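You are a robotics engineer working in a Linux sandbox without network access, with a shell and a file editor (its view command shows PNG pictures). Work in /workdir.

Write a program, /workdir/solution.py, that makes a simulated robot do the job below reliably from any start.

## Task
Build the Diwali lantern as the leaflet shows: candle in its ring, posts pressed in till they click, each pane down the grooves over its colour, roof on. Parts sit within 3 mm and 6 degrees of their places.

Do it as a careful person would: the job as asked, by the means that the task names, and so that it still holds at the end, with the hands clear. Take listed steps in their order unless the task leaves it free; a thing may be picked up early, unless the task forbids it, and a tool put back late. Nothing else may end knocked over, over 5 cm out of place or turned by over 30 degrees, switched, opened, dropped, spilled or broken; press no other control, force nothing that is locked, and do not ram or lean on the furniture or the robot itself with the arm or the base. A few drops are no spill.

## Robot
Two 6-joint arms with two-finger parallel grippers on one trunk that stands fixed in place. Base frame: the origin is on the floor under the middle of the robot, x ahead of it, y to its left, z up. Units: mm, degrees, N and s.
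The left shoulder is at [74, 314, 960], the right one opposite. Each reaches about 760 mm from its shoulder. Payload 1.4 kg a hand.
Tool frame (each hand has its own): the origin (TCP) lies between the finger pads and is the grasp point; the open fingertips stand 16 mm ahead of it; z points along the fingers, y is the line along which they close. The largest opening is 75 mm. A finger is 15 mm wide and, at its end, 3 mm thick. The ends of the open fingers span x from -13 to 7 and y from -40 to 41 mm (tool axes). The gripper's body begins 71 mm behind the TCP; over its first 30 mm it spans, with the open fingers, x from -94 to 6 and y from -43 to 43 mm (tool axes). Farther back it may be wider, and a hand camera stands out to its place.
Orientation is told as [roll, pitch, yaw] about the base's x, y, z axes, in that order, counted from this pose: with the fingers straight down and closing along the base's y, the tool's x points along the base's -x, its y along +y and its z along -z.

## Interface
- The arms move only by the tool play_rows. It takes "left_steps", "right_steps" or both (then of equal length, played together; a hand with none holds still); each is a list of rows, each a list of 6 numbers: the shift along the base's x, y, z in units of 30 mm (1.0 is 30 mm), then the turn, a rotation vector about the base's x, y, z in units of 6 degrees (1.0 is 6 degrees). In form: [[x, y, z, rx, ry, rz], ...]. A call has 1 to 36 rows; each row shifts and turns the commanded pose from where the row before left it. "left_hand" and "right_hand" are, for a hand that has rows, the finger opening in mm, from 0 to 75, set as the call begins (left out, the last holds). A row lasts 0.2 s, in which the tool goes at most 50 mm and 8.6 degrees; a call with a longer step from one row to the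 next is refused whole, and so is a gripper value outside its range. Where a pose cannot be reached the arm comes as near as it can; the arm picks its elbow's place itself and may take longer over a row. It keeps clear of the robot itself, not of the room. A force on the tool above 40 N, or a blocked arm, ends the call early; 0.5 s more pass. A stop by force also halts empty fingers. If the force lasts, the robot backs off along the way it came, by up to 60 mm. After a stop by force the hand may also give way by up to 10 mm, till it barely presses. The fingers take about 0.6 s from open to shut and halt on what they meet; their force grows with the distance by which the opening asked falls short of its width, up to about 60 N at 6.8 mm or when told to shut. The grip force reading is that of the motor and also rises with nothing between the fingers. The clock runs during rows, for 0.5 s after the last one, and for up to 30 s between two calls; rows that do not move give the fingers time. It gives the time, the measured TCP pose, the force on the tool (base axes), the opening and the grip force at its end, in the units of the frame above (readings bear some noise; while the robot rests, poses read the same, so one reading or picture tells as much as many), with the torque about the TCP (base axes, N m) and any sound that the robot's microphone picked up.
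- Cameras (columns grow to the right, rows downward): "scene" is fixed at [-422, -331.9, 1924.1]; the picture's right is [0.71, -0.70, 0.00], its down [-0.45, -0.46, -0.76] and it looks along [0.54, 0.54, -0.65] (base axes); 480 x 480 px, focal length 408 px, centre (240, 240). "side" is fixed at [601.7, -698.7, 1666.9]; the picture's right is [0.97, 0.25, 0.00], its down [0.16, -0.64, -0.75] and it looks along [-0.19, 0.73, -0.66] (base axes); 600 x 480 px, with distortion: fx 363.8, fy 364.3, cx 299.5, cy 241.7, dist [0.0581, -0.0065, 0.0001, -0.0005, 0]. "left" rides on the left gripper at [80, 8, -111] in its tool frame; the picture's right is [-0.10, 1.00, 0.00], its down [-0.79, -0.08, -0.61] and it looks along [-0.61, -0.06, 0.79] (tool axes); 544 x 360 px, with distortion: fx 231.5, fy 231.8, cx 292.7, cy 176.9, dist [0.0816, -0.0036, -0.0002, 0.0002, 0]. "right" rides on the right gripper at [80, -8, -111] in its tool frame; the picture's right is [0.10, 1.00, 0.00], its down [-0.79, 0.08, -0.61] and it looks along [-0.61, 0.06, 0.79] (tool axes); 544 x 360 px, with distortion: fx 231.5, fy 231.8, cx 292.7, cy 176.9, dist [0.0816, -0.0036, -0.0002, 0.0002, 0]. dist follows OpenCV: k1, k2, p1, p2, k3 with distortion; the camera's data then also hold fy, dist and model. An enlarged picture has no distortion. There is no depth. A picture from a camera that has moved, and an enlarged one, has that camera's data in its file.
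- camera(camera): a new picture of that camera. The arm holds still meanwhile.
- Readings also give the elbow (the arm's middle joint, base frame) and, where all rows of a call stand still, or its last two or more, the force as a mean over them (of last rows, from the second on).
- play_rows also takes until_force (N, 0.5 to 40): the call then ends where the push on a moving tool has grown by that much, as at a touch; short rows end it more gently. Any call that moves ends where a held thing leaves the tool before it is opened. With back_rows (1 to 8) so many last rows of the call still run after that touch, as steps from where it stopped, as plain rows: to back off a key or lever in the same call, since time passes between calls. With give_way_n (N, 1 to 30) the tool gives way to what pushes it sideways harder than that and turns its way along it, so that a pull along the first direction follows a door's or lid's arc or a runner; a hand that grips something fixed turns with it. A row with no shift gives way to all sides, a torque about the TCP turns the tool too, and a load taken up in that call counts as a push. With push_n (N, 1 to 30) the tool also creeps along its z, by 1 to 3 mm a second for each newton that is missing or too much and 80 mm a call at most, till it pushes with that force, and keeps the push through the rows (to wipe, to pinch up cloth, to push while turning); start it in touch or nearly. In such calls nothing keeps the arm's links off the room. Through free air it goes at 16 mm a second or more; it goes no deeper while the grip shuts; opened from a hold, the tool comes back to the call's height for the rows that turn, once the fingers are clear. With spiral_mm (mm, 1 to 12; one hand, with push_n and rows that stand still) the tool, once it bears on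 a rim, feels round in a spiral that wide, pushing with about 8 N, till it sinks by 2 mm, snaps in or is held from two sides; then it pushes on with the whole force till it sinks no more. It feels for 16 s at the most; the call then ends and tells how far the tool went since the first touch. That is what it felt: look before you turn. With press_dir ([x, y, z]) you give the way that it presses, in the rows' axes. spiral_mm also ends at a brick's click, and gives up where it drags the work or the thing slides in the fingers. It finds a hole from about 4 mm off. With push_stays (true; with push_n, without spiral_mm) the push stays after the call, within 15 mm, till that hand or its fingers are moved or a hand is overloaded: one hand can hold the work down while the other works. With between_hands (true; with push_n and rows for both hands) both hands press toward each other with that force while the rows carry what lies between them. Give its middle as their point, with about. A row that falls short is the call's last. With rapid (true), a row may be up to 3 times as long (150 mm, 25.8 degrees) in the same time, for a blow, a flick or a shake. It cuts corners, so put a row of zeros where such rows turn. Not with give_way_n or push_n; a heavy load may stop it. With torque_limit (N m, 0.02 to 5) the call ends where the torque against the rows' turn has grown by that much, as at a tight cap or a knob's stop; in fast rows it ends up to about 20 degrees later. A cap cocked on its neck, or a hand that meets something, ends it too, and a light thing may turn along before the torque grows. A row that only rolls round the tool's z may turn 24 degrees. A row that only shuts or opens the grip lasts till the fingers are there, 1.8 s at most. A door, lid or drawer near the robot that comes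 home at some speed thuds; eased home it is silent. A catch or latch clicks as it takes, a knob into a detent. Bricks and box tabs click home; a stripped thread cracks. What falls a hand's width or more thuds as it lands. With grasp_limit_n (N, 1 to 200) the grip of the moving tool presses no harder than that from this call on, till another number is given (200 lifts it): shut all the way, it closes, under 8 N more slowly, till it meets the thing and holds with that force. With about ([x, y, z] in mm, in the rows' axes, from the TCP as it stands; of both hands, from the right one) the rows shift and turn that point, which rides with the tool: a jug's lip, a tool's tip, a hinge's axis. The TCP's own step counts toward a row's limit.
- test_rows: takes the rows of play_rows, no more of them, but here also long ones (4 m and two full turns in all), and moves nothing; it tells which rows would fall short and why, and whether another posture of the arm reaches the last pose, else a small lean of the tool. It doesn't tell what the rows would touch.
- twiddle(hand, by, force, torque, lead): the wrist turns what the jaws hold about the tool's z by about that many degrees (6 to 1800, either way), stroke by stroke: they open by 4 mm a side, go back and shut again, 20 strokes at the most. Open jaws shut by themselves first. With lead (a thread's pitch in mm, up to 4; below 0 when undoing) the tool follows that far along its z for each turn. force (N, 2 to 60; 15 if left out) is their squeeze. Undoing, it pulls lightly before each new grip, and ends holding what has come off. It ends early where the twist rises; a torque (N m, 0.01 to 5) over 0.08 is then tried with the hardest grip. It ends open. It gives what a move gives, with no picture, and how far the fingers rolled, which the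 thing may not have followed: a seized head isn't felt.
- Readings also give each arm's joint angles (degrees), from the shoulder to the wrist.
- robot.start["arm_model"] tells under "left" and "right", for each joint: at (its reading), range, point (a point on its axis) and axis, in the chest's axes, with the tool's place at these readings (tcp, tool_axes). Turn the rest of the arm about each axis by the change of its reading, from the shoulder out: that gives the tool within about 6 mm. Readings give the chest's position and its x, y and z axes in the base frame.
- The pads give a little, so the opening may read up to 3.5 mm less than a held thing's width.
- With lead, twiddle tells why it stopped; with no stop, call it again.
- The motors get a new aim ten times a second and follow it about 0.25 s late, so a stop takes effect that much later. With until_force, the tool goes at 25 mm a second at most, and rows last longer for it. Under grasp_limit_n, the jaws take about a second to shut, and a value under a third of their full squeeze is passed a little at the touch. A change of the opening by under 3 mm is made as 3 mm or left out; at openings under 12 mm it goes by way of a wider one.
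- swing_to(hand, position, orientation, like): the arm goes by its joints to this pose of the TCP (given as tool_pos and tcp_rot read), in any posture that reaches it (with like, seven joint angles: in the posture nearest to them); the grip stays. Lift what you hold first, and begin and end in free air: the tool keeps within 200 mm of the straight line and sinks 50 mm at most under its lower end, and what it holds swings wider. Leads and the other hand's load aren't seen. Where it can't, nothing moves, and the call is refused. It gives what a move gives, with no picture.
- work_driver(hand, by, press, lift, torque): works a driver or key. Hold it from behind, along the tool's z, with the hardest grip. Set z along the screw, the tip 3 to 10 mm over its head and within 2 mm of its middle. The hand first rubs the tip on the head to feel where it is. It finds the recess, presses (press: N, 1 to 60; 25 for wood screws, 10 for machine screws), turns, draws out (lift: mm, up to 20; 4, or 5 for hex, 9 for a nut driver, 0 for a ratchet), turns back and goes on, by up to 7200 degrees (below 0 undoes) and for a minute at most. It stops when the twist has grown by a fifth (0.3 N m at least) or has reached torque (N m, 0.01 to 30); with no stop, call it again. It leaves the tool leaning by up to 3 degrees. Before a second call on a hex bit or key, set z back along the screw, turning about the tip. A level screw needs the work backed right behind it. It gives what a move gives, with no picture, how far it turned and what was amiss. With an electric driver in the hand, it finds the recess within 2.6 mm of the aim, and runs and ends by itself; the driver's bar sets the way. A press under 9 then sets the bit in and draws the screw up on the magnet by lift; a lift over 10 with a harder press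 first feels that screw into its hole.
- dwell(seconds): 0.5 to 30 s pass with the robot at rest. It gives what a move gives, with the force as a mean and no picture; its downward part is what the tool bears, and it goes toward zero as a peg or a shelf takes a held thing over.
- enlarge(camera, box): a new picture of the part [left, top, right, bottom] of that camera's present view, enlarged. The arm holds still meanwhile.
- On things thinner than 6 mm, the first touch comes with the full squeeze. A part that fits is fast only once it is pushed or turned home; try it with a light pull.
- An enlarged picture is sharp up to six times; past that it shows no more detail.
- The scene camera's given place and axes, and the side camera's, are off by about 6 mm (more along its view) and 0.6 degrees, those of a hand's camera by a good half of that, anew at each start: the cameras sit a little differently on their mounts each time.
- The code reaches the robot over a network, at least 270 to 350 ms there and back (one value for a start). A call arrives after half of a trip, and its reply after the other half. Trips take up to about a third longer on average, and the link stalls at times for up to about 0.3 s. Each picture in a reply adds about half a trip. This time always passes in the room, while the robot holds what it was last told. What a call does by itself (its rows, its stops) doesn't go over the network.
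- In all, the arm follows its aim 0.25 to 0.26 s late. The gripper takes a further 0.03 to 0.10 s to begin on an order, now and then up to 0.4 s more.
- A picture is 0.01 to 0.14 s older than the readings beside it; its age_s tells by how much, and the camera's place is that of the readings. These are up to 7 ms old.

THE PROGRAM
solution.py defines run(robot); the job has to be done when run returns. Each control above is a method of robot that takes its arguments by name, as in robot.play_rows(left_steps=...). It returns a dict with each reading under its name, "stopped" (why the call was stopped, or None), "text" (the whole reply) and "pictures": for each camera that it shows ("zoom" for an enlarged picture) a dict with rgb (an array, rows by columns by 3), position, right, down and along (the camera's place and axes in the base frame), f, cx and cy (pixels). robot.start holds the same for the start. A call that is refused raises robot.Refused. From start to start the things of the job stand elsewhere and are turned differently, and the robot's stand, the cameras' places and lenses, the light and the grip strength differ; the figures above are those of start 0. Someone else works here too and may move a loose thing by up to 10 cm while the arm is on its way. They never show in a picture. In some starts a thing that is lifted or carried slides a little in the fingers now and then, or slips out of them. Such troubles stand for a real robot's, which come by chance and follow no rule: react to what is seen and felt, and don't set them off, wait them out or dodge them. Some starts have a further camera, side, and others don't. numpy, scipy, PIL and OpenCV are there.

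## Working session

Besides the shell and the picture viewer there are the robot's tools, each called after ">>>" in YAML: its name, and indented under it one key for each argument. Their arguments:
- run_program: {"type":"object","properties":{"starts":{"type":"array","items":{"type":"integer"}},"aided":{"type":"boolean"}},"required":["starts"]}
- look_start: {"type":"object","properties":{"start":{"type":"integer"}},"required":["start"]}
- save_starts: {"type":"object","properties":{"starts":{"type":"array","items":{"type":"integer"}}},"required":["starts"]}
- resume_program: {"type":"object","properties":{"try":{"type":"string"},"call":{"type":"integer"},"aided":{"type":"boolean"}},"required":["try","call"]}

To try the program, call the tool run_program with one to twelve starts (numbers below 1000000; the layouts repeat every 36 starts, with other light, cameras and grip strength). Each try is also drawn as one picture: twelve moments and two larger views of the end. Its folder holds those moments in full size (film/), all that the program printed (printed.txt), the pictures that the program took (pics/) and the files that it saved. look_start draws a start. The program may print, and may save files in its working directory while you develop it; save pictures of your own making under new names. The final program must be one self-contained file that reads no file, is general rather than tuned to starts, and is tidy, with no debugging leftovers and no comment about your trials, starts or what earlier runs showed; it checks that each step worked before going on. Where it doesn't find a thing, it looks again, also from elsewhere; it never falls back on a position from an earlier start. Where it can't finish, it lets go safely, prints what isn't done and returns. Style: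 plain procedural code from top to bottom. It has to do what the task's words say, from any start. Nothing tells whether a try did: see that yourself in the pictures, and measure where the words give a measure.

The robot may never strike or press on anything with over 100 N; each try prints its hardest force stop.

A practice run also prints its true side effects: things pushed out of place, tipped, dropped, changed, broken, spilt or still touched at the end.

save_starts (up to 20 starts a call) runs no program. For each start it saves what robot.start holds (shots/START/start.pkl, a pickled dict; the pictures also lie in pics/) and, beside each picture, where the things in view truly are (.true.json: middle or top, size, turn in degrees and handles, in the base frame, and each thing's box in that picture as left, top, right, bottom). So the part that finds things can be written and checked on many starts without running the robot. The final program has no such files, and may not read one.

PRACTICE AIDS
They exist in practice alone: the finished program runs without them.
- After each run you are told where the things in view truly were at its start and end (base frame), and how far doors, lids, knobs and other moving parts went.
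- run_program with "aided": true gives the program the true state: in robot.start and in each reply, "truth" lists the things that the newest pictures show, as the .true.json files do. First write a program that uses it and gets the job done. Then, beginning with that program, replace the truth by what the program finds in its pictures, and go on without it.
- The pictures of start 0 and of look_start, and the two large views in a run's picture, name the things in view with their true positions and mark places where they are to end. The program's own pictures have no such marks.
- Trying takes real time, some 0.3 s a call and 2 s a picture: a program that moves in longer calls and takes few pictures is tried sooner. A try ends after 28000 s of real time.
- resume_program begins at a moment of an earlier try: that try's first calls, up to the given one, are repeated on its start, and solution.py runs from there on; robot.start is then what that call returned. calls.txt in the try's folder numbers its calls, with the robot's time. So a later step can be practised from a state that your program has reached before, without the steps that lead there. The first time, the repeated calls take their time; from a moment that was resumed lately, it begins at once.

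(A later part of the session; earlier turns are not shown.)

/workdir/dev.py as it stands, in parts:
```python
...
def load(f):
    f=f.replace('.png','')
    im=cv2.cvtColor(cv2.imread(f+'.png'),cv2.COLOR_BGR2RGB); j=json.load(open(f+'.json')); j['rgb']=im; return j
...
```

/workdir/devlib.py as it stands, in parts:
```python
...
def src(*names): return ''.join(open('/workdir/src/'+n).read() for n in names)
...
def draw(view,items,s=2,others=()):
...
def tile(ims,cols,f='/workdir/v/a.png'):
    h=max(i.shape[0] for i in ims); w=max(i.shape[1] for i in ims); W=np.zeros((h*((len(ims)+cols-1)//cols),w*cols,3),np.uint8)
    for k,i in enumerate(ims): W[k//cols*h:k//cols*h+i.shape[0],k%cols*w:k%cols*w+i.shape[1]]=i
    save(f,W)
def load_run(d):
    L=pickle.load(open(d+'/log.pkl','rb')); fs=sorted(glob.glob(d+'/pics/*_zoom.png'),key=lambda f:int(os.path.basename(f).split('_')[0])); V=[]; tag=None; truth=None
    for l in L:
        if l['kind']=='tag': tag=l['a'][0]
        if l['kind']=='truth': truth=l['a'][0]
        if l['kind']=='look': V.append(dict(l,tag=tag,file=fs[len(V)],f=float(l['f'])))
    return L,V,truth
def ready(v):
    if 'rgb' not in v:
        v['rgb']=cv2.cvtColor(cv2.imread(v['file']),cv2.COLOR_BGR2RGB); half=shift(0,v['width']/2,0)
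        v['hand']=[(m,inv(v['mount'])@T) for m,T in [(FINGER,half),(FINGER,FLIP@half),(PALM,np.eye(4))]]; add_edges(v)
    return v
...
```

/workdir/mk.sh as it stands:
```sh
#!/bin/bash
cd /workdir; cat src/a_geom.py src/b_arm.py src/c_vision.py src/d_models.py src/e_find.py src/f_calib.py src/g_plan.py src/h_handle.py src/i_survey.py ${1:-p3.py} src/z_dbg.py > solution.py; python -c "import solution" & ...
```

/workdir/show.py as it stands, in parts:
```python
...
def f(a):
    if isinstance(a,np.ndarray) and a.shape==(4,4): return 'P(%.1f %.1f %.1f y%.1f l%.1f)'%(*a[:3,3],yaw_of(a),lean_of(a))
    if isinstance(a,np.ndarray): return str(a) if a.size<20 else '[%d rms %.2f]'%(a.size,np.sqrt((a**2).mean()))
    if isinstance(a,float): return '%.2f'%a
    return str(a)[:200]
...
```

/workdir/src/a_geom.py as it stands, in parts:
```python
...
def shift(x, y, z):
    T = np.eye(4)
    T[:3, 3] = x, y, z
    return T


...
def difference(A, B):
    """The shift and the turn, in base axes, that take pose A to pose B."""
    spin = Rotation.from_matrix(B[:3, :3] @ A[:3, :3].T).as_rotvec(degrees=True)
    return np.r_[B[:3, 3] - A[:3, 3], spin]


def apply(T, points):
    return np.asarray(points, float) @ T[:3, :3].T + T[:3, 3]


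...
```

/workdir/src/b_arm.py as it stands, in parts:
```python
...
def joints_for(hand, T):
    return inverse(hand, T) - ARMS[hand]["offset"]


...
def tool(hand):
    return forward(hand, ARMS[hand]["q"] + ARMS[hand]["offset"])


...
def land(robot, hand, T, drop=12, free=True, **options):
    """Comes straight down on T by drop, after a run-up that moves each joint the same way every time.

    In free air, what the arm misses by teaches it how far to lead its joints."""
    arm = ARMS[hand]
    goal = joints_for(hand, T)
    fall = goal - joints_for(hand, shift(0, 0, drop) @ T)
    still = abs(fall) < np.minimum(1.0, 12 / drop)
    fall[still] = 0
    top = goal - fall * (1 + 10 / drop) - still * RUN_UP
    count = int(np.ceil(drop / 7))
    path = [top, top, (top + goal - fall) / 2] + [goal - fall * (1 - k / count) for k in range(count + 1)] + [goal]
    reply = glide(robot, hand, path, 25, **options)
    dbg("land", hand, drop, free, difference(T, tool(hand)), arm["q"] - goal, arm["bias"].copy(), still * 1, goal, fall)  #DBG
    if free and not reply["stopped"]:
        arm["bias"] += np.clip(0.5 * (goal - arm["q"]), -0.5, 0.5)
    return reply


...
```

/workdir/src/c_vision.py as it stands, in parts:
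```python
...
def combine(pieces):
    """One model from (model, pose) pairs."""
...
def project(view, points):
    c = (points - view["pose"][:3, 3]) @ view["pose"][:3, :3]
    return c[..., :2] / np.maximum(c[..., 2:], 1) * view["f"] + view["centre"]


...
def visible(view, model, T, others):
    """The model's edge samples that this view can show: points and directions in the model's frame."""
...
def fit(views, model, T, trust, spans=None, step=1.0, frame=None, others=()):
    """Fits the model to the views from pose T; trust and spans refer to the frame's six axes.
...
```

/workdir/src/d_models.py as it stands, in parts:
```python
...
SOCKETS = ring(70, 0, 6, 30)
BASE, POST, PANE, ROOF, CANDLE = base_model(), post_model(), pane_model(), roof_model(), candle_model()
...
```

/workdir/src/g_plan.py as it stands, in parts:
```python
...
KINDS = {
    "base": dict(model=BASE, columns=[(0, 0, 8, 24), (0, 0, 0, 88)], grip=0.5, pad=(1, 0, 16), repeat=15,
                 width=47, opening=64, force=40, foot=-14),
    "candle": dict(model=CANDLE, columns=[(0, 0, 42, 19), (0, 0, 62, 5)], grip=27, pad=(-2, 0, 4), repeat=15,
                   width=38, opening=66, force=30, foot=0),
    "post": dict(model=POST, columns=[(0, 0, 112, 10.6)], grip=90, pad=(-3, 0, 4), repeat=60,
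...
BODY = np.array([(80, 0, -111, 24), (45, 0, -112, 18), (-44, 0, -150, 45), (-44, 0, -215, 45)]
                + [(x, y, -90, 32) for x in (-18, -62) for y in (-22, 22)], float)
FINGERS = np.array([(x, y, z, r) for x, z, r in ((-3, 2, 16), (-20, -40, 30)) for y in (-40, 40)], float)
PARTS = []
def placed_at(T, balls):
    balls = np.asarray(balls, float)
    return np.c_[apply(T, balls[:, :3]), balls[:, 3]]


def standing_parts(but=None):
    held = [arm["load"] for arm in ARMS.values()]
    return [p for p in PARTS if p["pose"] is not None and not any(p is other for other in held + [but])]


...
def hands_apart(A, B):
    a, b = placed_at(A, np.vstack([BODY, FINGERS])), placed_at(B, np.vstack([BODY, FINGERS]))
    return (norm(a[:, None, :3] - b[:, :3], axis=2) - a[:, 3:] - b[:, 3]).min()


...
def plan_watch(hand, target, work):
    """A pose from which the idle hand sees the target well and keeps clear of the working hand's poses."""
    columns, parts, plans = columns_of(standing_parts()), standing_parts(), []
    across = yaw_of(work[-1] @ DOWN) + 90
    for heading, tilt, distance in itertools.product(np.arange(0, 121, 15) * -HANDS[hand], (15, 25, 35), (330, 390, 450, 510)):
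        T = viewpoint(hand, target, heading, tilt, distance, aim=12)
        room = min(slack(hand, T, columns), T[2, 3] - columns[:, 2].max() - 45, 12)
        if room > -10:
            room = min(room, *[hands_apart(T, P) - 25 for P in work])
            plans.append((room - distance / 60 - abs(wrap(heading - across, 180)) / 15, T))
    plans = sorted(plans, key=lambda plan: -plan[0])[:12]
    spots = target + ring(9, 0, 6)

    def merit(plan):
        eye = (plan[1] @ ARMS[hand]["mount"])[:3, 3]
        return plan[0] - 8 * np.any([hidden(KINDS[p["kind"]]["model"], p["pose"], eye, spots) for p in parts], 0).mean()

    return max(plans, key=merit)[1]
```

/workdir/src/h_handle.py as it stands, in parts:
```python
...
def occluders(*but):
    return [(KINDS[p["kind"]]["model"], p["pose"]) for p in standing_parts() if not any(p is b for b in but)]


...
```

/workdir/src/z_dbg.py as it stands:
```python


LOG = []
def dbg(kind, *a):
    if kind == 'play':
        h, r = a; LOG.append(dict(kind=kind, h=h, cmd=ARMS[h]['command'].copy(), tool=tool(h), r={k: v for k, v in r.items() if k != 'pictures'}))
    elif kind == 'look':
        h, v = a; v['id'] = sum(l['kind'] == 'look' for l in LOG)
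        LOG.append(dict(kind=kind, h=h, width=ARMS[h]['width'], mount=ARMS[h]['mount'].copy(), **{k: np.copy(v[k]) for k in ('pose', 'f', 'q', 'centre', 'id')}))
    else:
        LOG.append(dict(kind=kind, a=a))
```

>>> run_program:
  starts: [0]
  aided: true

```text
start 0: the program ran to its end; ended at 426 s after 231 calls; force stops 0; side effects: kandil pane pink is still touched; picture: runs/017_start0/film.png
truly, at the start (base frame, mm): lantern base middle [423.0, 85.0, 764.0], turned -102.0 degrees; battery candle middle [369.0, 431.0, 784.0], turned 135.0 degrees; pink lantern pane middle [346.0, -86.0, 807.0], turned -90.0 degrees; yellow lantern pane middle [446.0, -86.0, 807.0], turned -90.0 degrees; green lantern pane middle [496.0, -86.0, 807.0], turned -90.0 degrees; pink lantern pane middle [546.0, -86.0, 807.0], turned -90.0 degrees; yellow lantern pane middle [596.0, -86.0, 807.0], turned -90.0 degrees; green lantern pane middle [396.0, -86.0, 807.0], turned -90.0 degrees; lantern roof middle [478.0, -256.0, 790.0], turned -103.0 degrees; lantern post middle [401.0, 249.0, 818.0], turned -90.0 degrees; lantern post middle [471.0, 249.0, 818.0], turned -90.0 degrees; lantern post middle [541.0, 249.0, 818.0], turned -90.0 degrees; lantern post middle [401.0, 309.0, 818.0], turned -90.0 degrees; lantern post middle [471.0, 309.0, 818.0], turned -90.0 degrees; lantern post middle [541.0, 309.0, 818.0], turned -90.0 degrees; teacloth middle [495.0, 583.0, 768.0], its own corners [[462.0, 568.0, 745.0], [531.0, 512.0, 746.0], [575.0, 652.0, 746.0], [405.0, 635.0, 746.0]], 29% lying open
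truly, at the end (base frame, mm): lantern base middle [382.0, 68.0, 764.0], turned -76.0 degrees; battery candle middle [383.0, 68.0, 798.0], turned 87.0 degrees; pink lantern pane middle [324.0, 85.0, 921.0], turned -106.0 degrees; yellow lantern pane middle [446.0, -86.0, 807.0], turned -90.0 degrees; green lantern pane middle [496.0, -86.0, 807.0], turned -90.0 degrees; pink lantern pane middle [546.0, -86.0, 807.0], turned -90.0 degrees; yellow lantern pane middle [596.0, -86.0, 807.0], turned -90.0 degrees; green lantern pane middle [396.0, -86.0, 807.0], turned -90.0 degrees; lantern roof middle [478.0, -256.0, 790.0], turned -103.0 degrees; lantern post middle [450.0, 85.0, 818.0], turned -77.0 degrees; lantern post middle [402.0, 136.0, 818.0], turned -76.0 degrees; lantern post middle [334.0, 119.0, 818.0], turned -76.0 degrees; lantern post middle [430.0, 18.0, 818.0], turned -136.0 degrees; lantern post middle [362.0, 1.0, 818.0], turned -136.0 degrees; lantern post middle [314.0, 52.0, 818.0], turned -137.0 degrees; cream parts board middle [471.0, 79.0, 759.0], turned -90.0 degrees
['green', 'pink', 'yellow', 'green', 'pink', 'yellow']
TROUBLE a move was cut short: out of reach
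```

```bash
cd /workdir && sed -i "s/if isinstance(a,np.ndarray): return str(a) if/if isinstance(a,np.ndarray): return str(a.round(2)) if/" show.py && python show.py 017 fused,entry,press,seated,plan 55 300 | cut -c1-250; python show.py 017 all,play 218 300 | cut -c1-250
```

```text
57 plan candle 14.93 20 15 45
69 fused candle [-6.3 -0.1 18.1 -0.2  0.9  0.3] [0.2 0.2 0.2 0.3 0.3 0.9]
72 fused candle [-1.7 -0.  18.5 -0.3  0.3  0.1] [0.2 0.2 0.2 0.3 0.3 0.9]
73 entry candle 1.70 [ 0.3 -0.4  0.7 -0.2 -0.1 -0.1]
78 seated candle 29 P(384.4 58.9 766.7 y-47.8 l1.2) P(384.2 59.3 766.1 y-77.8 l0.2) 0.56 0.84 [ 0.5 -0.1  0.6  0.9  0.6 -0. ]
78 plan post 14.71 20 0 60
90 fused post [-3.  -1.9 14.5  0.1  1.1  0.1] [0.1 0.2 0.2 0.3 0.2 0.5]
93 fused post [-0.2 -0.4 23.8 -0.1  0.   0.1] [0.1 0.2 0.2 0.3 0.2 0.5]
94 entry post 0.59 [ 0.3  0.3  2.6 -0.2  0.2  0.3]
95 press 6 0.50  None
96 press 12 -0.29  None
97 play left t182 [430.6   8.2 858.6] F [-1.6  0.6 19.7] w 19.2 None ['heard: snap']
97 press 18 -2.18 heard: snap None
102 seated post 36 P(430.5 5.7 765.2 y-17.9 l0.5) P(383.7 57.3 764.7 y-77.9 l0.1) 0.65 0.73 [-0.2  0.2  0.4  0.5  0.1 -0.1]
102 plan post 14.79 20 300 60
114 fused post [-0.3  0.5 21.   0.9  0.5  0.6] [0.1 0.2 0.2 0.2 0.2 0.5]
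115 entry post 0.21 [ 0.1 -0.1  2.2 -0.2  0.2  0. ]
116 press 6 0.23  None
117 play left t218 [451.2  75.  860.2] F [-1.3 -0.1 14.3] w 19.2 None ['heard: snap']
117 press 12 -1.56 heard: snap None
122 seated post 41 P(452.1 75.1 766.1 y42.1 l0.7) P(383.7 60.1 765.2 y-77.8 l0.4) 0.70 0.67 [ 0.1  0.1  0.5  0.3 -0.3 -0.2]
122 plan post 14.71 20 0 60
134 fused post [-3.4  1.5 18.3  0.1  1.  -0.1] [0.2 0.1 0.3 0.2 0.2 0.5]
137 fused post [-1.6  1.4 19.4  0.1  0.2  0. ] [0.2 0.1 0.3 0.2 0.2 0.5]
138 entry post 1.13 [-0.2  0.5  3.1 -0.1  0.1 -0.1]
139 press 6 0.94  None
140 play left t259 [362.1  -7.  860.6] F [-1.3  0.7 14.8] w 19.2 None ['heard: snap']
140 press 12 -1.25 heard: snap None
145 seated post 48 P(362.4 -8.1 765.5 y-18.2 l0.7) P(383.7 58.5 764.9 y-77.9 l0.2) 0.69 0.67 [ 0.2  0.1  0.8  0.6 -0.1 -0.3]
145 plan post 14.78 20 300 60
157 fused post [-0.9 -0.4 22.1  0.9  0.4 -0.3] [0.1 0.2 0.3 0.2 0.2 0.5]
158 entry post -0.18 [-0.3  0.1  1.8  0.1  0.2  0.2]
159 press 6 0.33  None
160 play left t294 [404.1 126.6 860.2] F [-1.  -0.2 14.1] w 19.2 None ['heard: snap']
160 press 12 -1.08 heard: snap None
165 seated post 53 P(405.4 126.8 766.0 y41.5 l0.2) P(384.0 60.1 766.0 y-77.6 l0.3) 0.63 0.71 [ 0.2 -0.2 -0.3 -0.1  0.1 -0.9]
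165 plan post 14.56 20 0 60
177 fused post [-3.   2.4 19.5  0.   1.   0.4] [0.2 0.2 0.3 0.2 0.2 0.5]
180 fused post [-1.2  0.7 19.6  0.1  0.2 -0.1] [0.2 0.2 0.3 0.2 0.2 0.5]
181 entry post 0.39 [-0.8  0.5  2.4  0.  -0.1 -0.1]
182 press 6 0.70  None
183 press 12 0.10  None
184 play left t338 [313.3  44.7 860.8] F [-0.3 -0.2 21.9] w 19.2 None ['heard: snap']
184 press 18 -1.31 heard: snap None
189 seated post 60 P(316.1 44.7 765.8 y-19.4 l0.4) P(384.3 59.0 765.8 y-78.0 l0.2) 0.70 0.66 [ 0.1  0.3  0.1  0.2  0.1 -1.4]
189 plan post 14.35 20 300 60
201 fused post [-1.4  2.5 20.5  1.3  0.2 -0.1] [0.1 0.2 0.3 0.2 0.2 0.5]
204 fused post [-0.2  1.4 20.   0.1  0.1 -0.3] [0.1 0.2 0.3 0.2 0.2 0.5]
205 entry post 0.07 [-0.4  0.1  2.1 -0.1 -0.1  0.1]
206 press 6 0.27  None
207 press 12 -0.21  None
208 play left t381 [335.8 111.7 861.7] F [-1.8 -0.6 21.6] w 19.2 None ['heard: snap']
208 press 18 -1.41 heard: snap None
213 seated post 67 P(336.8 112.8 766.5 y42.0 l0.8) P(383.8 60.8 766.0 y-77.8 l0.5) 0.61 0.66 [ 0.1  0.   0.2  0.2 -0.2 -0.1]
214 plan pane 8.81 45 0 180
226 fused pane [ -2.8   2.3 120.    0.1   0.1  -0.3] [0.5 1.7 0.8 0.5 0.3 0.4]
229 fused pane [ -0.2  -0.8 120.   -0.3   0.2   0.3] [0.5 1.7 0.8 0.5 0.3 0.4]
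230 entry pane 2.19 [ -0.3   0.3 102.2  -0.    0.1  -0. ]
231 play right t425 [322.3  77.  963. ] F [0.6 1.6 0.5] w 56.2 None ['right hand out of reach, approached as far as the arm can: row 1 (row 1: the arm would meet the other arm; short by 5.0 mm and 0.0 degrees)']
218 play right t402 [334.9 -97.8 846.6] F [-0.1 -0.6 -0.9] w 56.2 None []
219 play right t404 [335.2 -97.4 880.2] F [ 0.6  0.3 -0.8] w 56.2 None []
220 play right t406 [335.2 -97.1 991.2] F [-0.4  0.1 -1.2] w 56.2 None []
221 held pane 69 P(344.4 -98.2 896.7 y-1.5 l0.5) P(343.7 -98.1 897.5 y-1.5 l0.5) 0.90
222 play left t411 [337.2 236.  994. ] F [-1.2  0.7 -1.8] w 75.0 None []
223 play right t413 [318.4  80.1 994.6] F [-0.5 -2.7 -1.9] w 56.2 None []
224 play right t416 [320.7  80.1 982. ] F [ 0.4 -1.4  0.6] w 56.2 None []
224 land right 8 True [-0.3  0.8 -1.1 -0.  -0.  -0.1] [ 0.1  0.3 -0.2  0.1 -0.   0.2] [-0.2 -0.1  0.  -0.2  0.3 -0.1] [1 1 0 0 1 1] [ 67.5  38.9 -35.4  77.4 -42.   80.9] [ 0.   0.   2.7 -2.2  0.   0. ]
226 held pane 70 P(328.7 77.6 888.3 y-17.9 l0.0) P(328.7 77.7 888.3 y-18.0 l0.1) 0.90
226 measure pane 70 P(328.7 77.7 888.3 y-18.0 l0.1) P(386.7 58.2 767.5 y-77.9 l0.0) 0.44 0.38 [ -0.6   0.7 120.8  -0.    0.1  -0.2] [3.  3.  3.  0.6 0.8 1.2]
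226 measure pane 71 P(324.3 78.8 886.3 y-18.3 l0.3) P(383.2 55.5 765.9 y-78.1 l0.3) 0.44 0.63 [ -3.    3.3 120.3   0.3   0.2  -0.2] [0.6 2.2 1.  0.8 0.4 0.5]
226 fused pane [ -2.8   2.3 120.    0.1   0.1  -0.3] [0.5 1.7 0.8 0.5 0.3 0.4]
227 play right t420 [322.6  76.2 981.7] F [ 0.  -1.2  0.2] w 56.2 None []
227 land right 8 True [ 0.1 -0.8 -2.3 -0.2  0.3  0.3] [-0.1 -0.2  0.8 -0.6  0.2 -0.5] [-0.2 -0.2  0.1 -0.2  0.3 -0.2] [1 1 0 0 1 1] [ 67.3  38.3 -34.6  76.8 -42.2  80.2] [ 0.   0.   2.6 -2.1  0.   0. ]
229 held pane 72 P(330.3 73.2 888.0 y-17.5 l0.4) P(330.3 73.2 888.0 y-17.5 l0.5) 0.91
229 measure pane 72 P(330.3 73.2 888.0 y-17.5 l0.5) P(388.3 55.8 768.4 y-77.8 l0.0) 0.44 0.36 [  0.   -1.1 119.6  -0.4   0.2   0.3] [3.  3.  3.  0.6 0.8 1.2]
229 measure pane 73 P(325.4 74.4 885.9 y-17.9 l0.5) P(382.9 55.5 765.7 y-78.2 l0.3) 0.44 0.63 [ -0.2  -0.5 120.   -0.1   0.2   0.3] [0.6 2.3 1.  0.8 0.4 0.5]
229 fused pane [ -0.2  -0.8 120.   -0.3   0.2   0.3] [0.5 1.7 0.8 0.5 0.3 0.4]
230 play right t424 [322.2  76.6 963.9] F [0.8 0.6 0.4] w 56.2 None []
230 land right 18 False [-0.3  0.3  2.2 -0.   0.1 -0. ] [ 0.   0.2 -0.8  0.8  0.1  0.1] [-0.2 -0.1 -0.3  0.1  0.2  0. ] [1 1 0 0 1 1] [ 67.2  37.4 -28.   71.1 -42.2  80.2] [ 0.   0.   5.  -4.5  0.   0. ]
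230 entry pane 2.19 [ -0.3   0.3 102.2  -0.    0.1  -0. ]
231 play right t425 [322.3  77.  963. ] F [0.6 1.6 0.5] w 56.2 None ['right hand out of reach, approached as far as the arm can: row 1 (row 1: the arm would meet the other arm; short by 5.0 mm and 0.0 degrees)']
```

```bash
cd /workdir && cat > t42.py <<'E'
import sys,pickle,numpy as np,glob
np.set_printoptions(precision=2,suppress=True,linewidth=220,floatmode='fixed',sign=' ')
for d in sorted(glob.glob('/workdir/runs/'+sys.argv[1]+'*')):
  for l in pickle.load(open(d+'/log.pkl','rb')):
    if l['kind']=='land':
        h,drop,free,e,dq,bias,still,goal,fall=l['a']
        print(h[0],'%2d'%drop,int(free),e[:3].round(1),dq,bias,''.join(map(str,still)),goal.round().astype(int))
E
python t42.py 017
```

```text
l 23 0 [-0.30  0.20  1.20] [ 0.00 -0.30  0.26 -0.06  0.03 -0.10] [ 0.00  0.00  0.00  0.00  0.00  0.00] 100011 [-30  50 -12  49   0  -1]
l 51 1 [-0.90  0.50 -0.60] [ 0.07  0.08  0.03  0.04  0.05  0.31] [ 0.00  0.00  0.00  0.00  0.00  0.00] 100011 [23 23 36 12 -3 10]
l  8 1 [-1.90  2.80 -1.50] [ 0.08  0.14  0.02  0.66  0.26 -0.28] [-0.04 -0.04 -0.02 -0.02 -0.03 -0.15] 111011 [-35  29  17  25   0  -1]
l  8 1 [-1.00  1.40 -0.70] [ 0.17  0.04  0.06  0.26 -0.25  0.13] [-0.08 -0.11 -0.03 -0.35 -0.16 -0.01] 111011 [-35  29  17  25   0  -1]
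l 16 0 [ 0.30 -0.40  1.70] [ 0.03 -0.25 -0.01  0.07 -0.14  0.10] [-0.16 -0.13 -0.06 -0.48 -0.03 -0.07] 100011 [-35  32  18  21   0  -1]
l 38 1 [ 3.30  0.20  1.80] [ 0.13  0.04 -0.42 -0.19 -0.21  0.15] [-0.16 -0.13 -0.06 -0.48 -0.03 -0.07] 100011 [  0  14  27  33   9 -26]
l  8 1 [-2.30  0.10 -4.20] [-0.19  0.17  0.62 -0.33  0.13 -0.20] [-0.23 -0.15  0.15 -0.39  0.07 -0.15] 110011 [-37  40 -16  50   6 -18]
l  8 1 [-0.20 -0.10  2.20] [-0.01  0.02 -0.56  0.67 -0.04 -0.05] [-0.13 -0.23 -0.15 -0.22  0.01 -0.05] 110011 [-37  38 -15  49   6 -18]
l 15 0 [ 0.30  0.30  0.60] [ 0.15  0.03 -0.20  0.25 -0.21 -0.22] [-0.13 -0.24  0.13 -0.56  0.03 -0.02] 110011 [-37  40 -12  45   6 -17]
l 38 1 [ 2.20  1.30  2.20] [ 0.17 -0.16 -0.27  0.03  0.10  0.39] [-0.13 -0.24  0.13 -0.56  0.03 -0.02] 100011 [-7 15 26 32 -8 24]
l  8 1 [-0.70  0.40  0.20] [-0.00  0.10 -0.25  0.46  0.06 -0.19] [-0.21 -0.16  0.26 -0.57 -0.02 -0.22] 110011 [-29  34  -8  46   4  -9]
l 15 0 [ 0.10 -0.10  0.20] [ 0.10  0.07 -0.19  0.18 -0.26 -0.01] [-0.21 -0.21  0.39 -0.80 -0.05 -0.13] 100011 [-29  34  -4  41   4  -9]
l 38 1 [ 2.60  0.70  2.00] [ 0.16 -0.15 -0.15 -0.37 -0.18  0.21] [-0.21 -0.21  0.39 -0.80 -0.05 -0.13] 100011 [  0  28   7  39   9 -26]
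l  8 1 [-2.00  1.10 -1.00] [-0.06 -0.10  0.33  0.13 -0.06 -0.09] [-0.29 -0.13  0.46 -0.62  0.04 -0.23] 110011 [-45  30  -1  45   8 -25]
l  8 1 [-0.70  1.50 -1.90] [ 0.10 -0.05  0.49 -0.26 -0.15  0.23] [-0.26 -0.09  0.30 -0.68  0.07 -0.19] 110011 [-45  29  -1  45   9 -25]
l 15 0 [-0.20  0.50  1.10] [ 0.10 -0.16 -0.03  0.21 -0.21  0.11] [-0.31 -0.06  0.05 -0.55  0.14 -0.30] 100011 [-45  31   2  41   9 -25]
l 38 1 [ 2.00 -0.30  2.70] [-0.02 -0.37  0.01 -0.37  0.10 -0.28] [-0.31 -0.06  0.05 -0.55  0.14 -0.30] 100011 [-6 28  6 38 -8 25]
l  8 1 [-0.50  0.10 -0.10] [-0.02  0.20 -0.31  0.45 -0.05  0.18] [-0.30  0.12  0.04 -0.37  0.09 -0.16] 110011 [-26  20  13  39   3  -7]
l 15 0 [-0.30  0.10 -0.20] [-0.01  0.12 -0.17  0.26  0.07 -0.17] [-0.29  0.02  0.20 -0.60  0.12 -0.25] 100011 [-26  21  17  34   3  -7]
l 38 1 [ 1.90  0.10  2.50] [-0.00 -0.21 -0.14 -0.18  0.09 -0.10] [-0.29  0.02  0.20 -0.60  0.12 -0.25] 100011 [  0  43 -18  49   9 -26]
l  8 1 [-1.50  1.50 -0.00] [ 0.08 -0.13  0.11  0.38 -0.20  0.04] [-0.29  0.13  0.27 -0.50  0.07 -0.20] 110011 [-44  16  19  40   8 -25]
l  8 1 [-0.80  1.10 -1.40] [ 0.06 -0.10  0.46 -0.30 -0.12  0.22] [-0.33  0.19  0.21 -0.69  0.17 -0.22] 110011 [-45  15  19  39   9 -24]
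l 15 0 [-0.80  0.50  0.40] [-0.07 -0.24  0.23 -0.02  0.04  0.05] [-0.36  0.24 -0.02 -0.54  0.23 -0.33] 100011 [-45  17  22  35   9 -24]
l 38 1 [ 2.00 -0.50  3.00] [-0.02  0.19 -0.99  0.60 -0.04 -0.02] [-0.36  0.24 -0.02 -0.54  0.23 -0.33] 100011 [ -5  44 -20  49  -9  26]
l  8 1 [-2.20  0.60 -2.00] [-0.24  0.26  0.07  0.32  0.24 -0.12] [-0.35  0.14  0.48 -0.85  0.25 -0.32] 110011 [-34  10  25  38   6 -14]
l  8 1 [-0.70  1.20 -1.00] [ 0.15 -0.03  0.25 -0.04 -0.11  0.05] [-0.24  0.01  0.44 -1.01  0.13 -0.26] 110011 [-34   9  27  37   6 -14]
l 15 0 [-0.40  0.10  0.10] [-0.06 -0.19  0.24 -0.18  0.10 -0.15] [-0.31  0.03  0.31 -0.99  0.18 -0.28] 100011 [-34  11  29  32   6 -14]
r 31 1 [-1.40 -0.20 -0.90] [ 0.36  0.19 -0.07  0.39 -0.51  0.26] [ 0.00  0.00  0.00  0.00  0.00  0.00] 100011 [ 49   6  47   1 -30  38]
r  8 1 [-0.30  0.90 -1.10] [ 0.09  0.26 -0.18  0.09 -0.04  0.23] [-0.18 -0.10  0.04 -0.19  0.26 -0.13] 110011 [ 68  39 -35  77 -42  81]
r  8 1 [ 0.10 -0.80 -2.30] [-0.12 -0.19  0.78 -0.63  0.21 -0.50] [-0.23 -0.23  0.13 -0.24  0.27 -0.24] 110011 [ 67  38 -35  77 -42  80]
r 18 0 [-0.30  0.30  2.20] [ 0.03  0.18 -0.83  0.77  0.06  0.07] [-0.17 -0.13 -0.27  0.08  0.17  0.01] 110011 [ 67  37 -28  71 -42  80]
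```

```bash
cd /workdir && cat > t43.py <<'E'
exec(open('devlib.py').read()); exec(src('a_geom.py','b_arm.py','c_vision.py','d_models.py','e_find.py','g_plan.py','z_dbg.py'))
np.set_printoptions(precision=1,suppress=True,linewidth=200)
for r in sys.argv[1:]:
  d=sorted(glob.glob('runs/'+r+'*'))[-1]; L,V,truth=load_run(d); T={}; low=[]
  for n,l in enumerate(L):
    if l['kind']=='play':
        T[l['h']]=l['tool']
        if len(T)==2:
            bad='other arm' in l['r']['text']
            if bad: print('BAD',hands_apart(T['left'],T['right'])); print(placed_at(T['left'],np.vstack([BODY,FINGERS])),'\n',placed_at(T['right'],np.vstack([BODY,FINGERS])),l['r']['left_elbow'],l['r']['right_elbow'])
            else: low.append(round(hands_apart(T['left'],T['right'])))
  print(sorted(low)[:40])
E
python t43.py 017 015; python t40.py 017 2 68 69 70 71
```

```text
BAD 68.15545217480042
[[ 336.9  364.9 1039.9   24. ]
 [ 337.   336.7 1060.6   18. ]
 [ 337.1  285.  1142.5   45. ]
 [ 337.   322.  1195.9   45. ]
 [ 315.2  272.3 1078.3   32. ]
 [ 359.2  272.4 1078.3   32. ]
 [ 315.3  236.1 1103.3   32. ]
 [ 359.3  236.2 1103.3   32. ]
 [ 297.2  232.3  994.1   16. ]
 [ 377.2  232.5  994.1   16. ]
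 [ 297.2  242.2 1038.3   30. ]
 [ 377.2  242.4 1038.3   30. ]] 
 [[ 193.8  117.8  986.2   24. ]
 [ 216.9  110.4 1011.4   18. ]
 [ 252.    99.  1100.9   45. ]
 [ 208.6  112.7 1147.2   45. ]
 [ 267.7   71.1 1039.8   32. ]
 [ 281.1  113.  1039.9   32. ]
 [ 297.6   61.5 1070.6   32. ]
 [ 311.   103.4 1070.7   32. ]
 [ 313.6   37.8  963.6   16. ]
 [ 337.8  114.1  963.8   16. ]
 [ 297.    43.  1005.4   30. ]
 [ 321.3  119.2 1005.6   30. ]] [83.1, 300.1, 1224.0] [130.0, -133.0, 1168.9]
[62, 63, 67, 68, 70, 71, 75, 77, 78, 78, 79, 80, 81, 81, 81, 82, 82, 83, 83, 83, 83, 85, 85, 85, 85, 88, 89, 89, 89, 90, 90, 90, 90, 90, 91, 91, 91, 91, 91, 91]
BAD 42.697272442300616
[[ 325.7   45.9  955.6   24. ]
 [ 356.5   36.1  969.1   18. ]
 [ 422.9   15.5 1036.4   45. ]
 [ 400.9   23.5 1097.1   45. ]
 [ 413.2   -5.4  971.4   32. ]
 [ 426.8   36.4  970.8   32. ]
 [ 452.3  -17.9  987.2   32. ]
 [ 465.9   23.9  986.6   32. ]
 [ 425.3  -29.6  880.4   16. ]
 [ 450.    46.5  879.3   16. ]
 [ 426.2  -29.2  925.7   30. ]
 [ 451.    46.8  924.6   30. ]] 
 [[ 451.7 -237.1 1029.1   24. ]
 [ 452.9 -205.8 1044.8   18. ]
 [ 455.3 -141.2 1116.8   45. ]
 [ 454.1 -168.7 1175.8   45. ]
 [ 477.5 -140.3 1051.5   32. ]
 [ 433.5 -138.6 1051.4   32. ]
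 [ 479.  -100.5 1070.1   32. ]
 [ 435.1  -98.8 1070.    32. ]
 [ 496.7 -115.8  961.8   16. ]
 [ 416.8 -112.7  961.6   16. ]
 [ 496.5 -118.1 1007.1   30. ]
 [ 416.6 -115.  1006.9   30. ]] [204.9, 191.1, 1169.0] [206.2, -240.0, 1184.9]
[78, 91, 92, 92, 93, 94, 94, 95, 95, 95, 95, 96, 96, 96, 97, 97, 97, 97, 97, 98, 99, 100, 100, 101, 145, 247, 288, 290, 290, 311, 329, 337, 347, 350, 357, 358, 358, 378, 378, 379]
```

View /workdir/v/a.png

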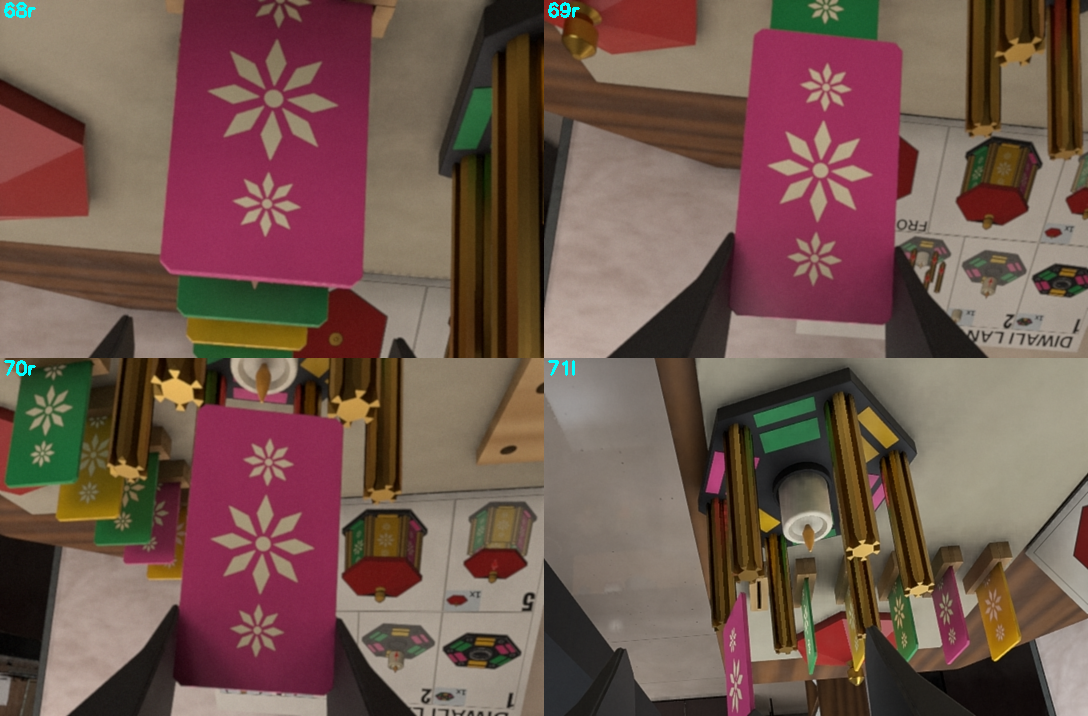

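```bash
cd /workdir && cat > t44.py <<'E'
exec(open('devlib.py').read()); exec(src('a_geom.py','b_arm.py','c_vision.py','d_models.py','e_find.py','g_plan.py','z_dbg.py'))
d=sorted(glob.glob('runs/'+sys.argv[1]+'*'))[-1]; L,V,truth=load_run(d)
ims=[]
for i in map(int,sys.argv[3:]):
    for l in L:
        if l['kind']=='measure' and l['a'][1]==i:
            kind,_,P,B=l['a'][:4]
            n=int(sys.argv[2])
            frame=combine([(BASE,np.eye(4))]+[(POST,shift(*s)) for s in SOCKETS[:n]])
            ims.append(draw(ready(V[i]),[(frame,B)],2,[(KINDS[kind]['model'],P)]))
            v=dict(V[i],rgb=ims[-1]); 
            p,dd=visible(V[i],KINDS[kind]['model'],P,[(frame,B)])
            for q in project(V[i],apply(P,p)): cv2.circle(ims[-1],tuple((q*2+.5).round().astype(int).tolist()),1,(255,255,255),-1)
tile(ims,2)
E
python t44.py 017 6 72 73
sed -i 's/hands_apart(T, P) - 25 for P in work/hands_apart(T, P) - 78 for P in work/' src/g_plan.py
```

```text
(no output)
```

View /workdir/v/a.png

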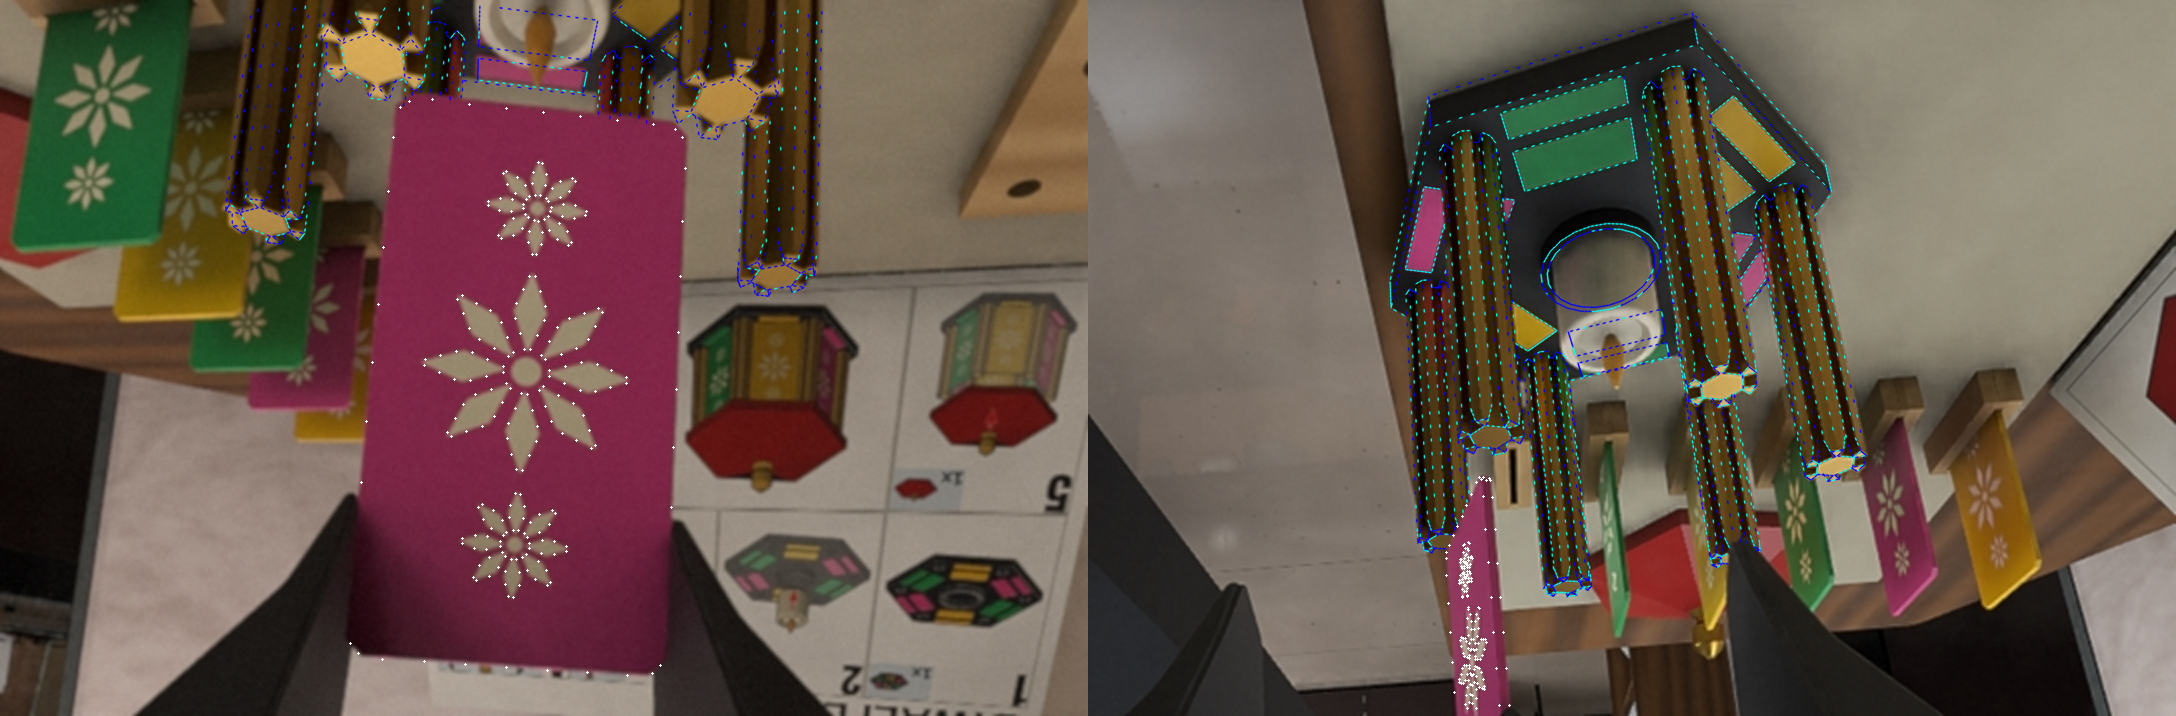

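```bash
cd /workdir && cat > t45.py <<'E'
exec(open('devlib.py').read()); exec(src('a_geom.py','b_arm.py','c_vision.py','d_models.py','e_find.py','g_plan.py','z_dbg.py'))
np.set_printoptions(precision=2,suppress=True,linewidth=200)
d=sorted(glob.glob('runs/'+sys.argv[1]+'*'))[-1]; L,V,truth=load_run(d)
ims=[]
frame=combine([(BASE,np.eye(4))]+[(POST,shift(*s)) for s in SOCKETS])
for i in map(int,sys.argv[2:]):
    for l in L:
        if l['kind']=='measure' and l['a'][1]==i:
            kind,_,P,B=l['a'][:4]; v=ready(V[i]); others=[(PANE,P),(CANDLE,B)]
            B2,s,c=fit([v],frame,B,[3,3,3,.6,.6,1],[5,5,3,0,0,0],1.2,P,others); print(s,difference(B,B2),np.sqrt(np.diag(c)))
            B3,s,c=fit([v],frame,B2,[3,3,3,2,2,2],None,.7,P,others); print(s,difference(B,B3),np.sqrt(np.diag(c)))
            ims.append(draw(v,[(frame,B2)],4,others)[:700,400:1800]); ims.append(draw(v,[(frame,B3)],4,others)[:700,400:1800])
tile(ims,1)
E
python t45.py 017 72
```

```text
0.5765877957658779 [-2.11 -0.14  0.89 -0.41  0.07 -0.05] [0.16 0.08 0.15 0.07 0.06 0.06]
0.5778331257783312 [-2.13 -0.16  0.91 -0.43  0.08 -0.05] [0.16 0.07 0.14 0.07 0.06 0.06]
```

View /workdir/v/a.png

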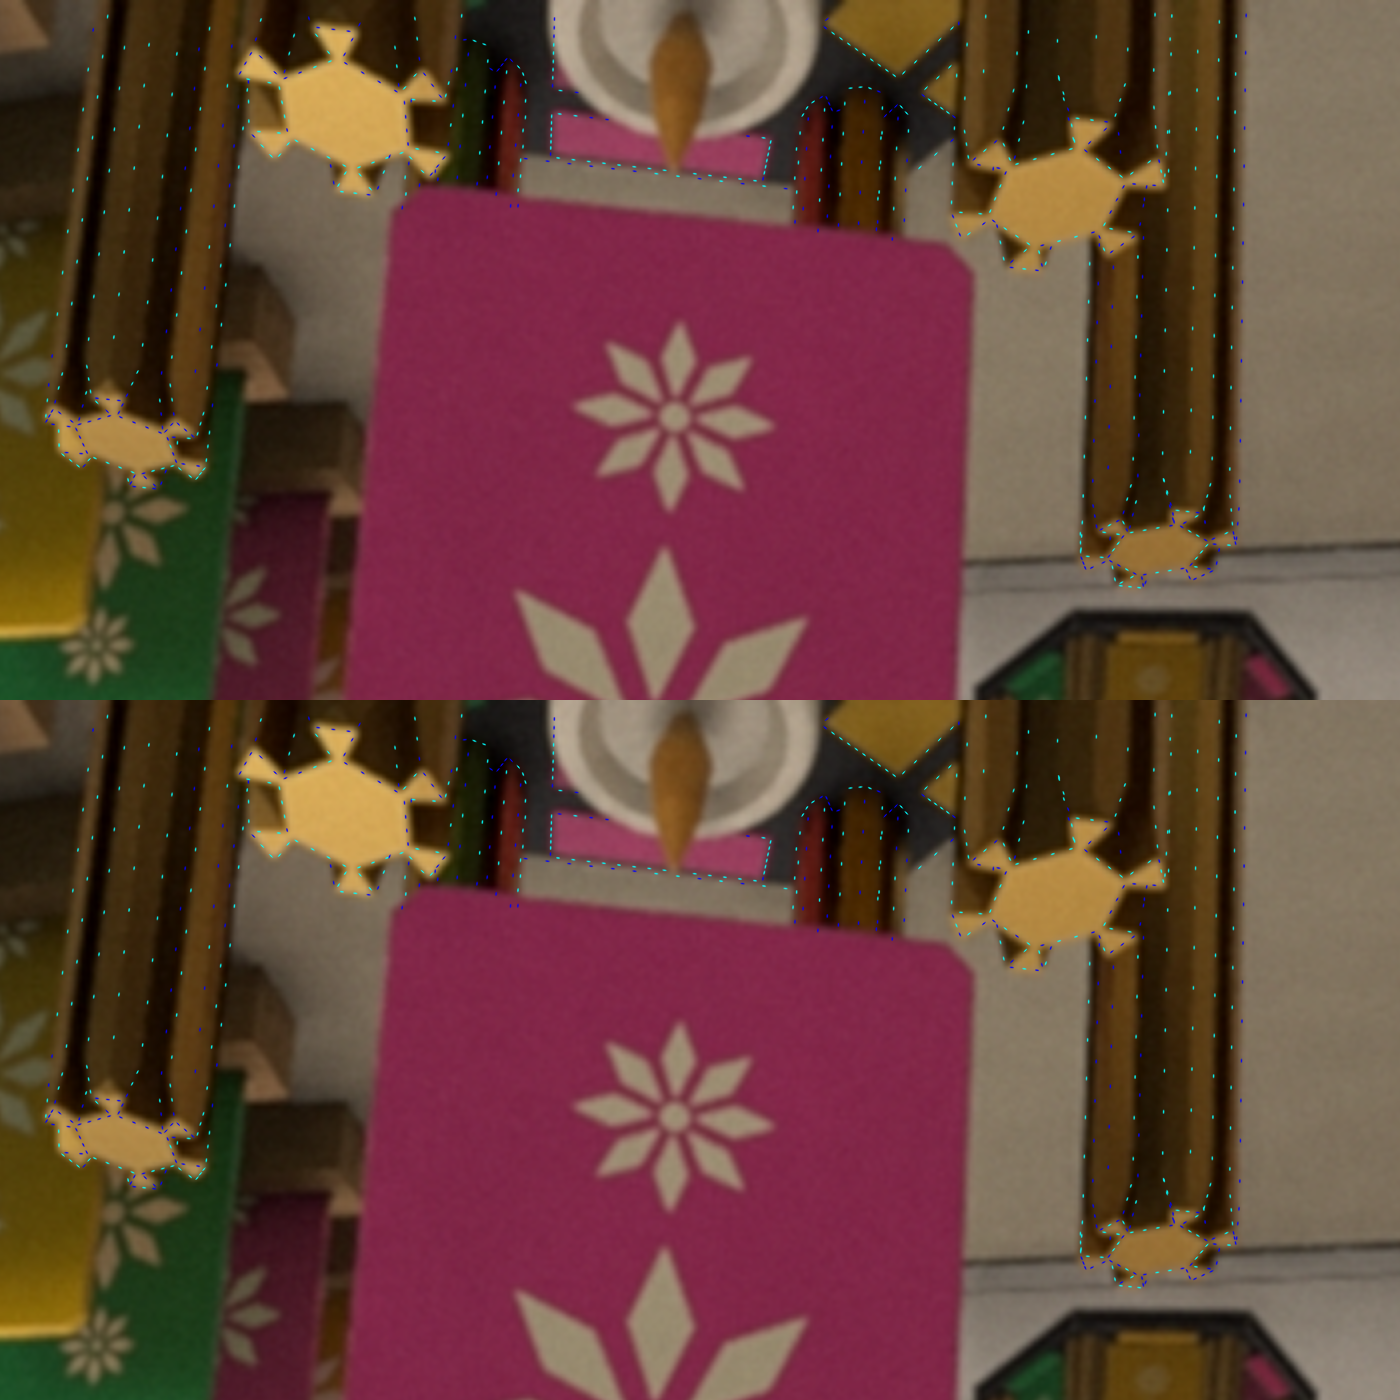

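```bash
cd /workdir && python - <<'E'
s=open('src/h_handle.py').read()
s=s.replace('''for p in standing_parts() if not any(p is b for b in but)]''','''for p in PARTS if p["pose"] is not None and not any(p is b for b in but)]''')
open('src/h_handle.py','w').write(s)
s=open('src/b_arm.py').read()
s=s.replace('''        arm["bias"] += np.clip(0.5 * (goal - arm["q"]), -0.5, 0.5)''','''        aside = joints_for(hand, shift(0, 0, tool(hand)[2, 3] - T[2, 3]) @ T) - arm["q"]
        arm["bias"] += np.clip(0.45 * aside + 0.15 * (goal - arm["q"]), -0.5, 0.5)''')
open('src/b_arm.py','w').write(s)
E
./mk.sh
```

```text
1175 solution.py
```

>>> run_program:
  starts: [0]
  aided: true

```text
start 0: the program ran to its end; ended at 465 s after 250 calls; force stops 0; side effects: kandil pane green is still touched; picture: runs/018_start0/film.png
truly, at the start (base frame, mm): lantern base middle [423.0, 85.0, 764.0], turned -102.0 degrees; battery candle middle [369.0, 431.0, 784.0], turned 135.0 degrees; pink lantern pane middle [346.0, -86.0, 807.0], turned -90.0 degrees; yellow lantern pane middle [446.0, -86.0, 807.0], turned -90.0 degrees; green lantern pane middle [496.0, -86.0, 807.0], turned -90.0 degrees; pink lantern pane middle [546.0, -86.0, 807.0], turned -90.0 degrees; yellow lantern pane middle [596.0, -86.0, 807.0], turned -90.0 degrees; green lantern pane middle [396.0, -86.0, 807.0], turned -90.0 degrees; lantern roof middle [478.0, -256.0, 790.0], turned -103.0 degrees; lantern post middle [401.0, 249.0, 818.0], turned -90.0 degrees; lantern post middle [471.0, 249.0, 818.0], turned -90.0 degrees; lantern post middle [541.0, 249.0, 818.0], turned -90.0 degrees; lantern post middle [401.0, 309.0, 818.0], turned -90.0 degrees; lantern post middle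 [471.0, 309.0, 818.0], turned -90.0 degrees; lantern post middle [541.0, 309.0, 818.0], turned -90.0 degrees; teacloth middle [495.0, 583.0, 768.0], its own corners [[462.0, 568.0, 745.0], [531.0, 512.0, 746.0], [575.0, 652.0, 746.0], [405.0, 635.0, 746.0]], 29% lying open
truly, at the end (base frame, mm): lantern base middle [384.0, 69.0, 764.0], turned -76.0 degrees; battery candle middle [385.0, 68.0, 798.0], turned 88.0 degrees; pink lantern pane middle [326.0, 86.0, 821.0], turned -106.0 degrees; yellow lantern pane middle [446.0, -86.0, 807.0], turned -90.0 degrees; green lantern pane middle [496.0, -86.0, 807.0], turned -90.0 degrees; pink lantern pane middle [546.0, -86.0, 807.0], turned -90.0 degrees; yellow lantern pane middle [596.0, -86.0, 807.0], turned -90.0 degrees; green lantern pane middle [411.0, 17.0, 1004.0], turned 14.0 degrees; lantern roof middle [478.0, -256.0, 790.0], turned -103.0 degrees; lantern post middle [452.0, 86.0, 818.0], turned -76.0 degrees; lantern post middle [404.0, 136.0, 818.0], turned -76.0 degrees; lantern post middle [336.0, 119.0, 818.0], turned -76.0 degrees; lantern post middle [433.0, 18.0, 818.0], turned -136.0 degrees; lantern post middle [365.0, 1.0, 818.0], turned -136.0 degrees; lantern post middle [316.0, 52.0, 818.0], turned -136.0 degrees; cream parts board middle [471.0, 79.0, 759.0], turned -90.0 degrees
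['green', 'pink', 'yellow', 'green', 'pink', 'yellow']
TROUBLE a move was cut short: out of reach
```

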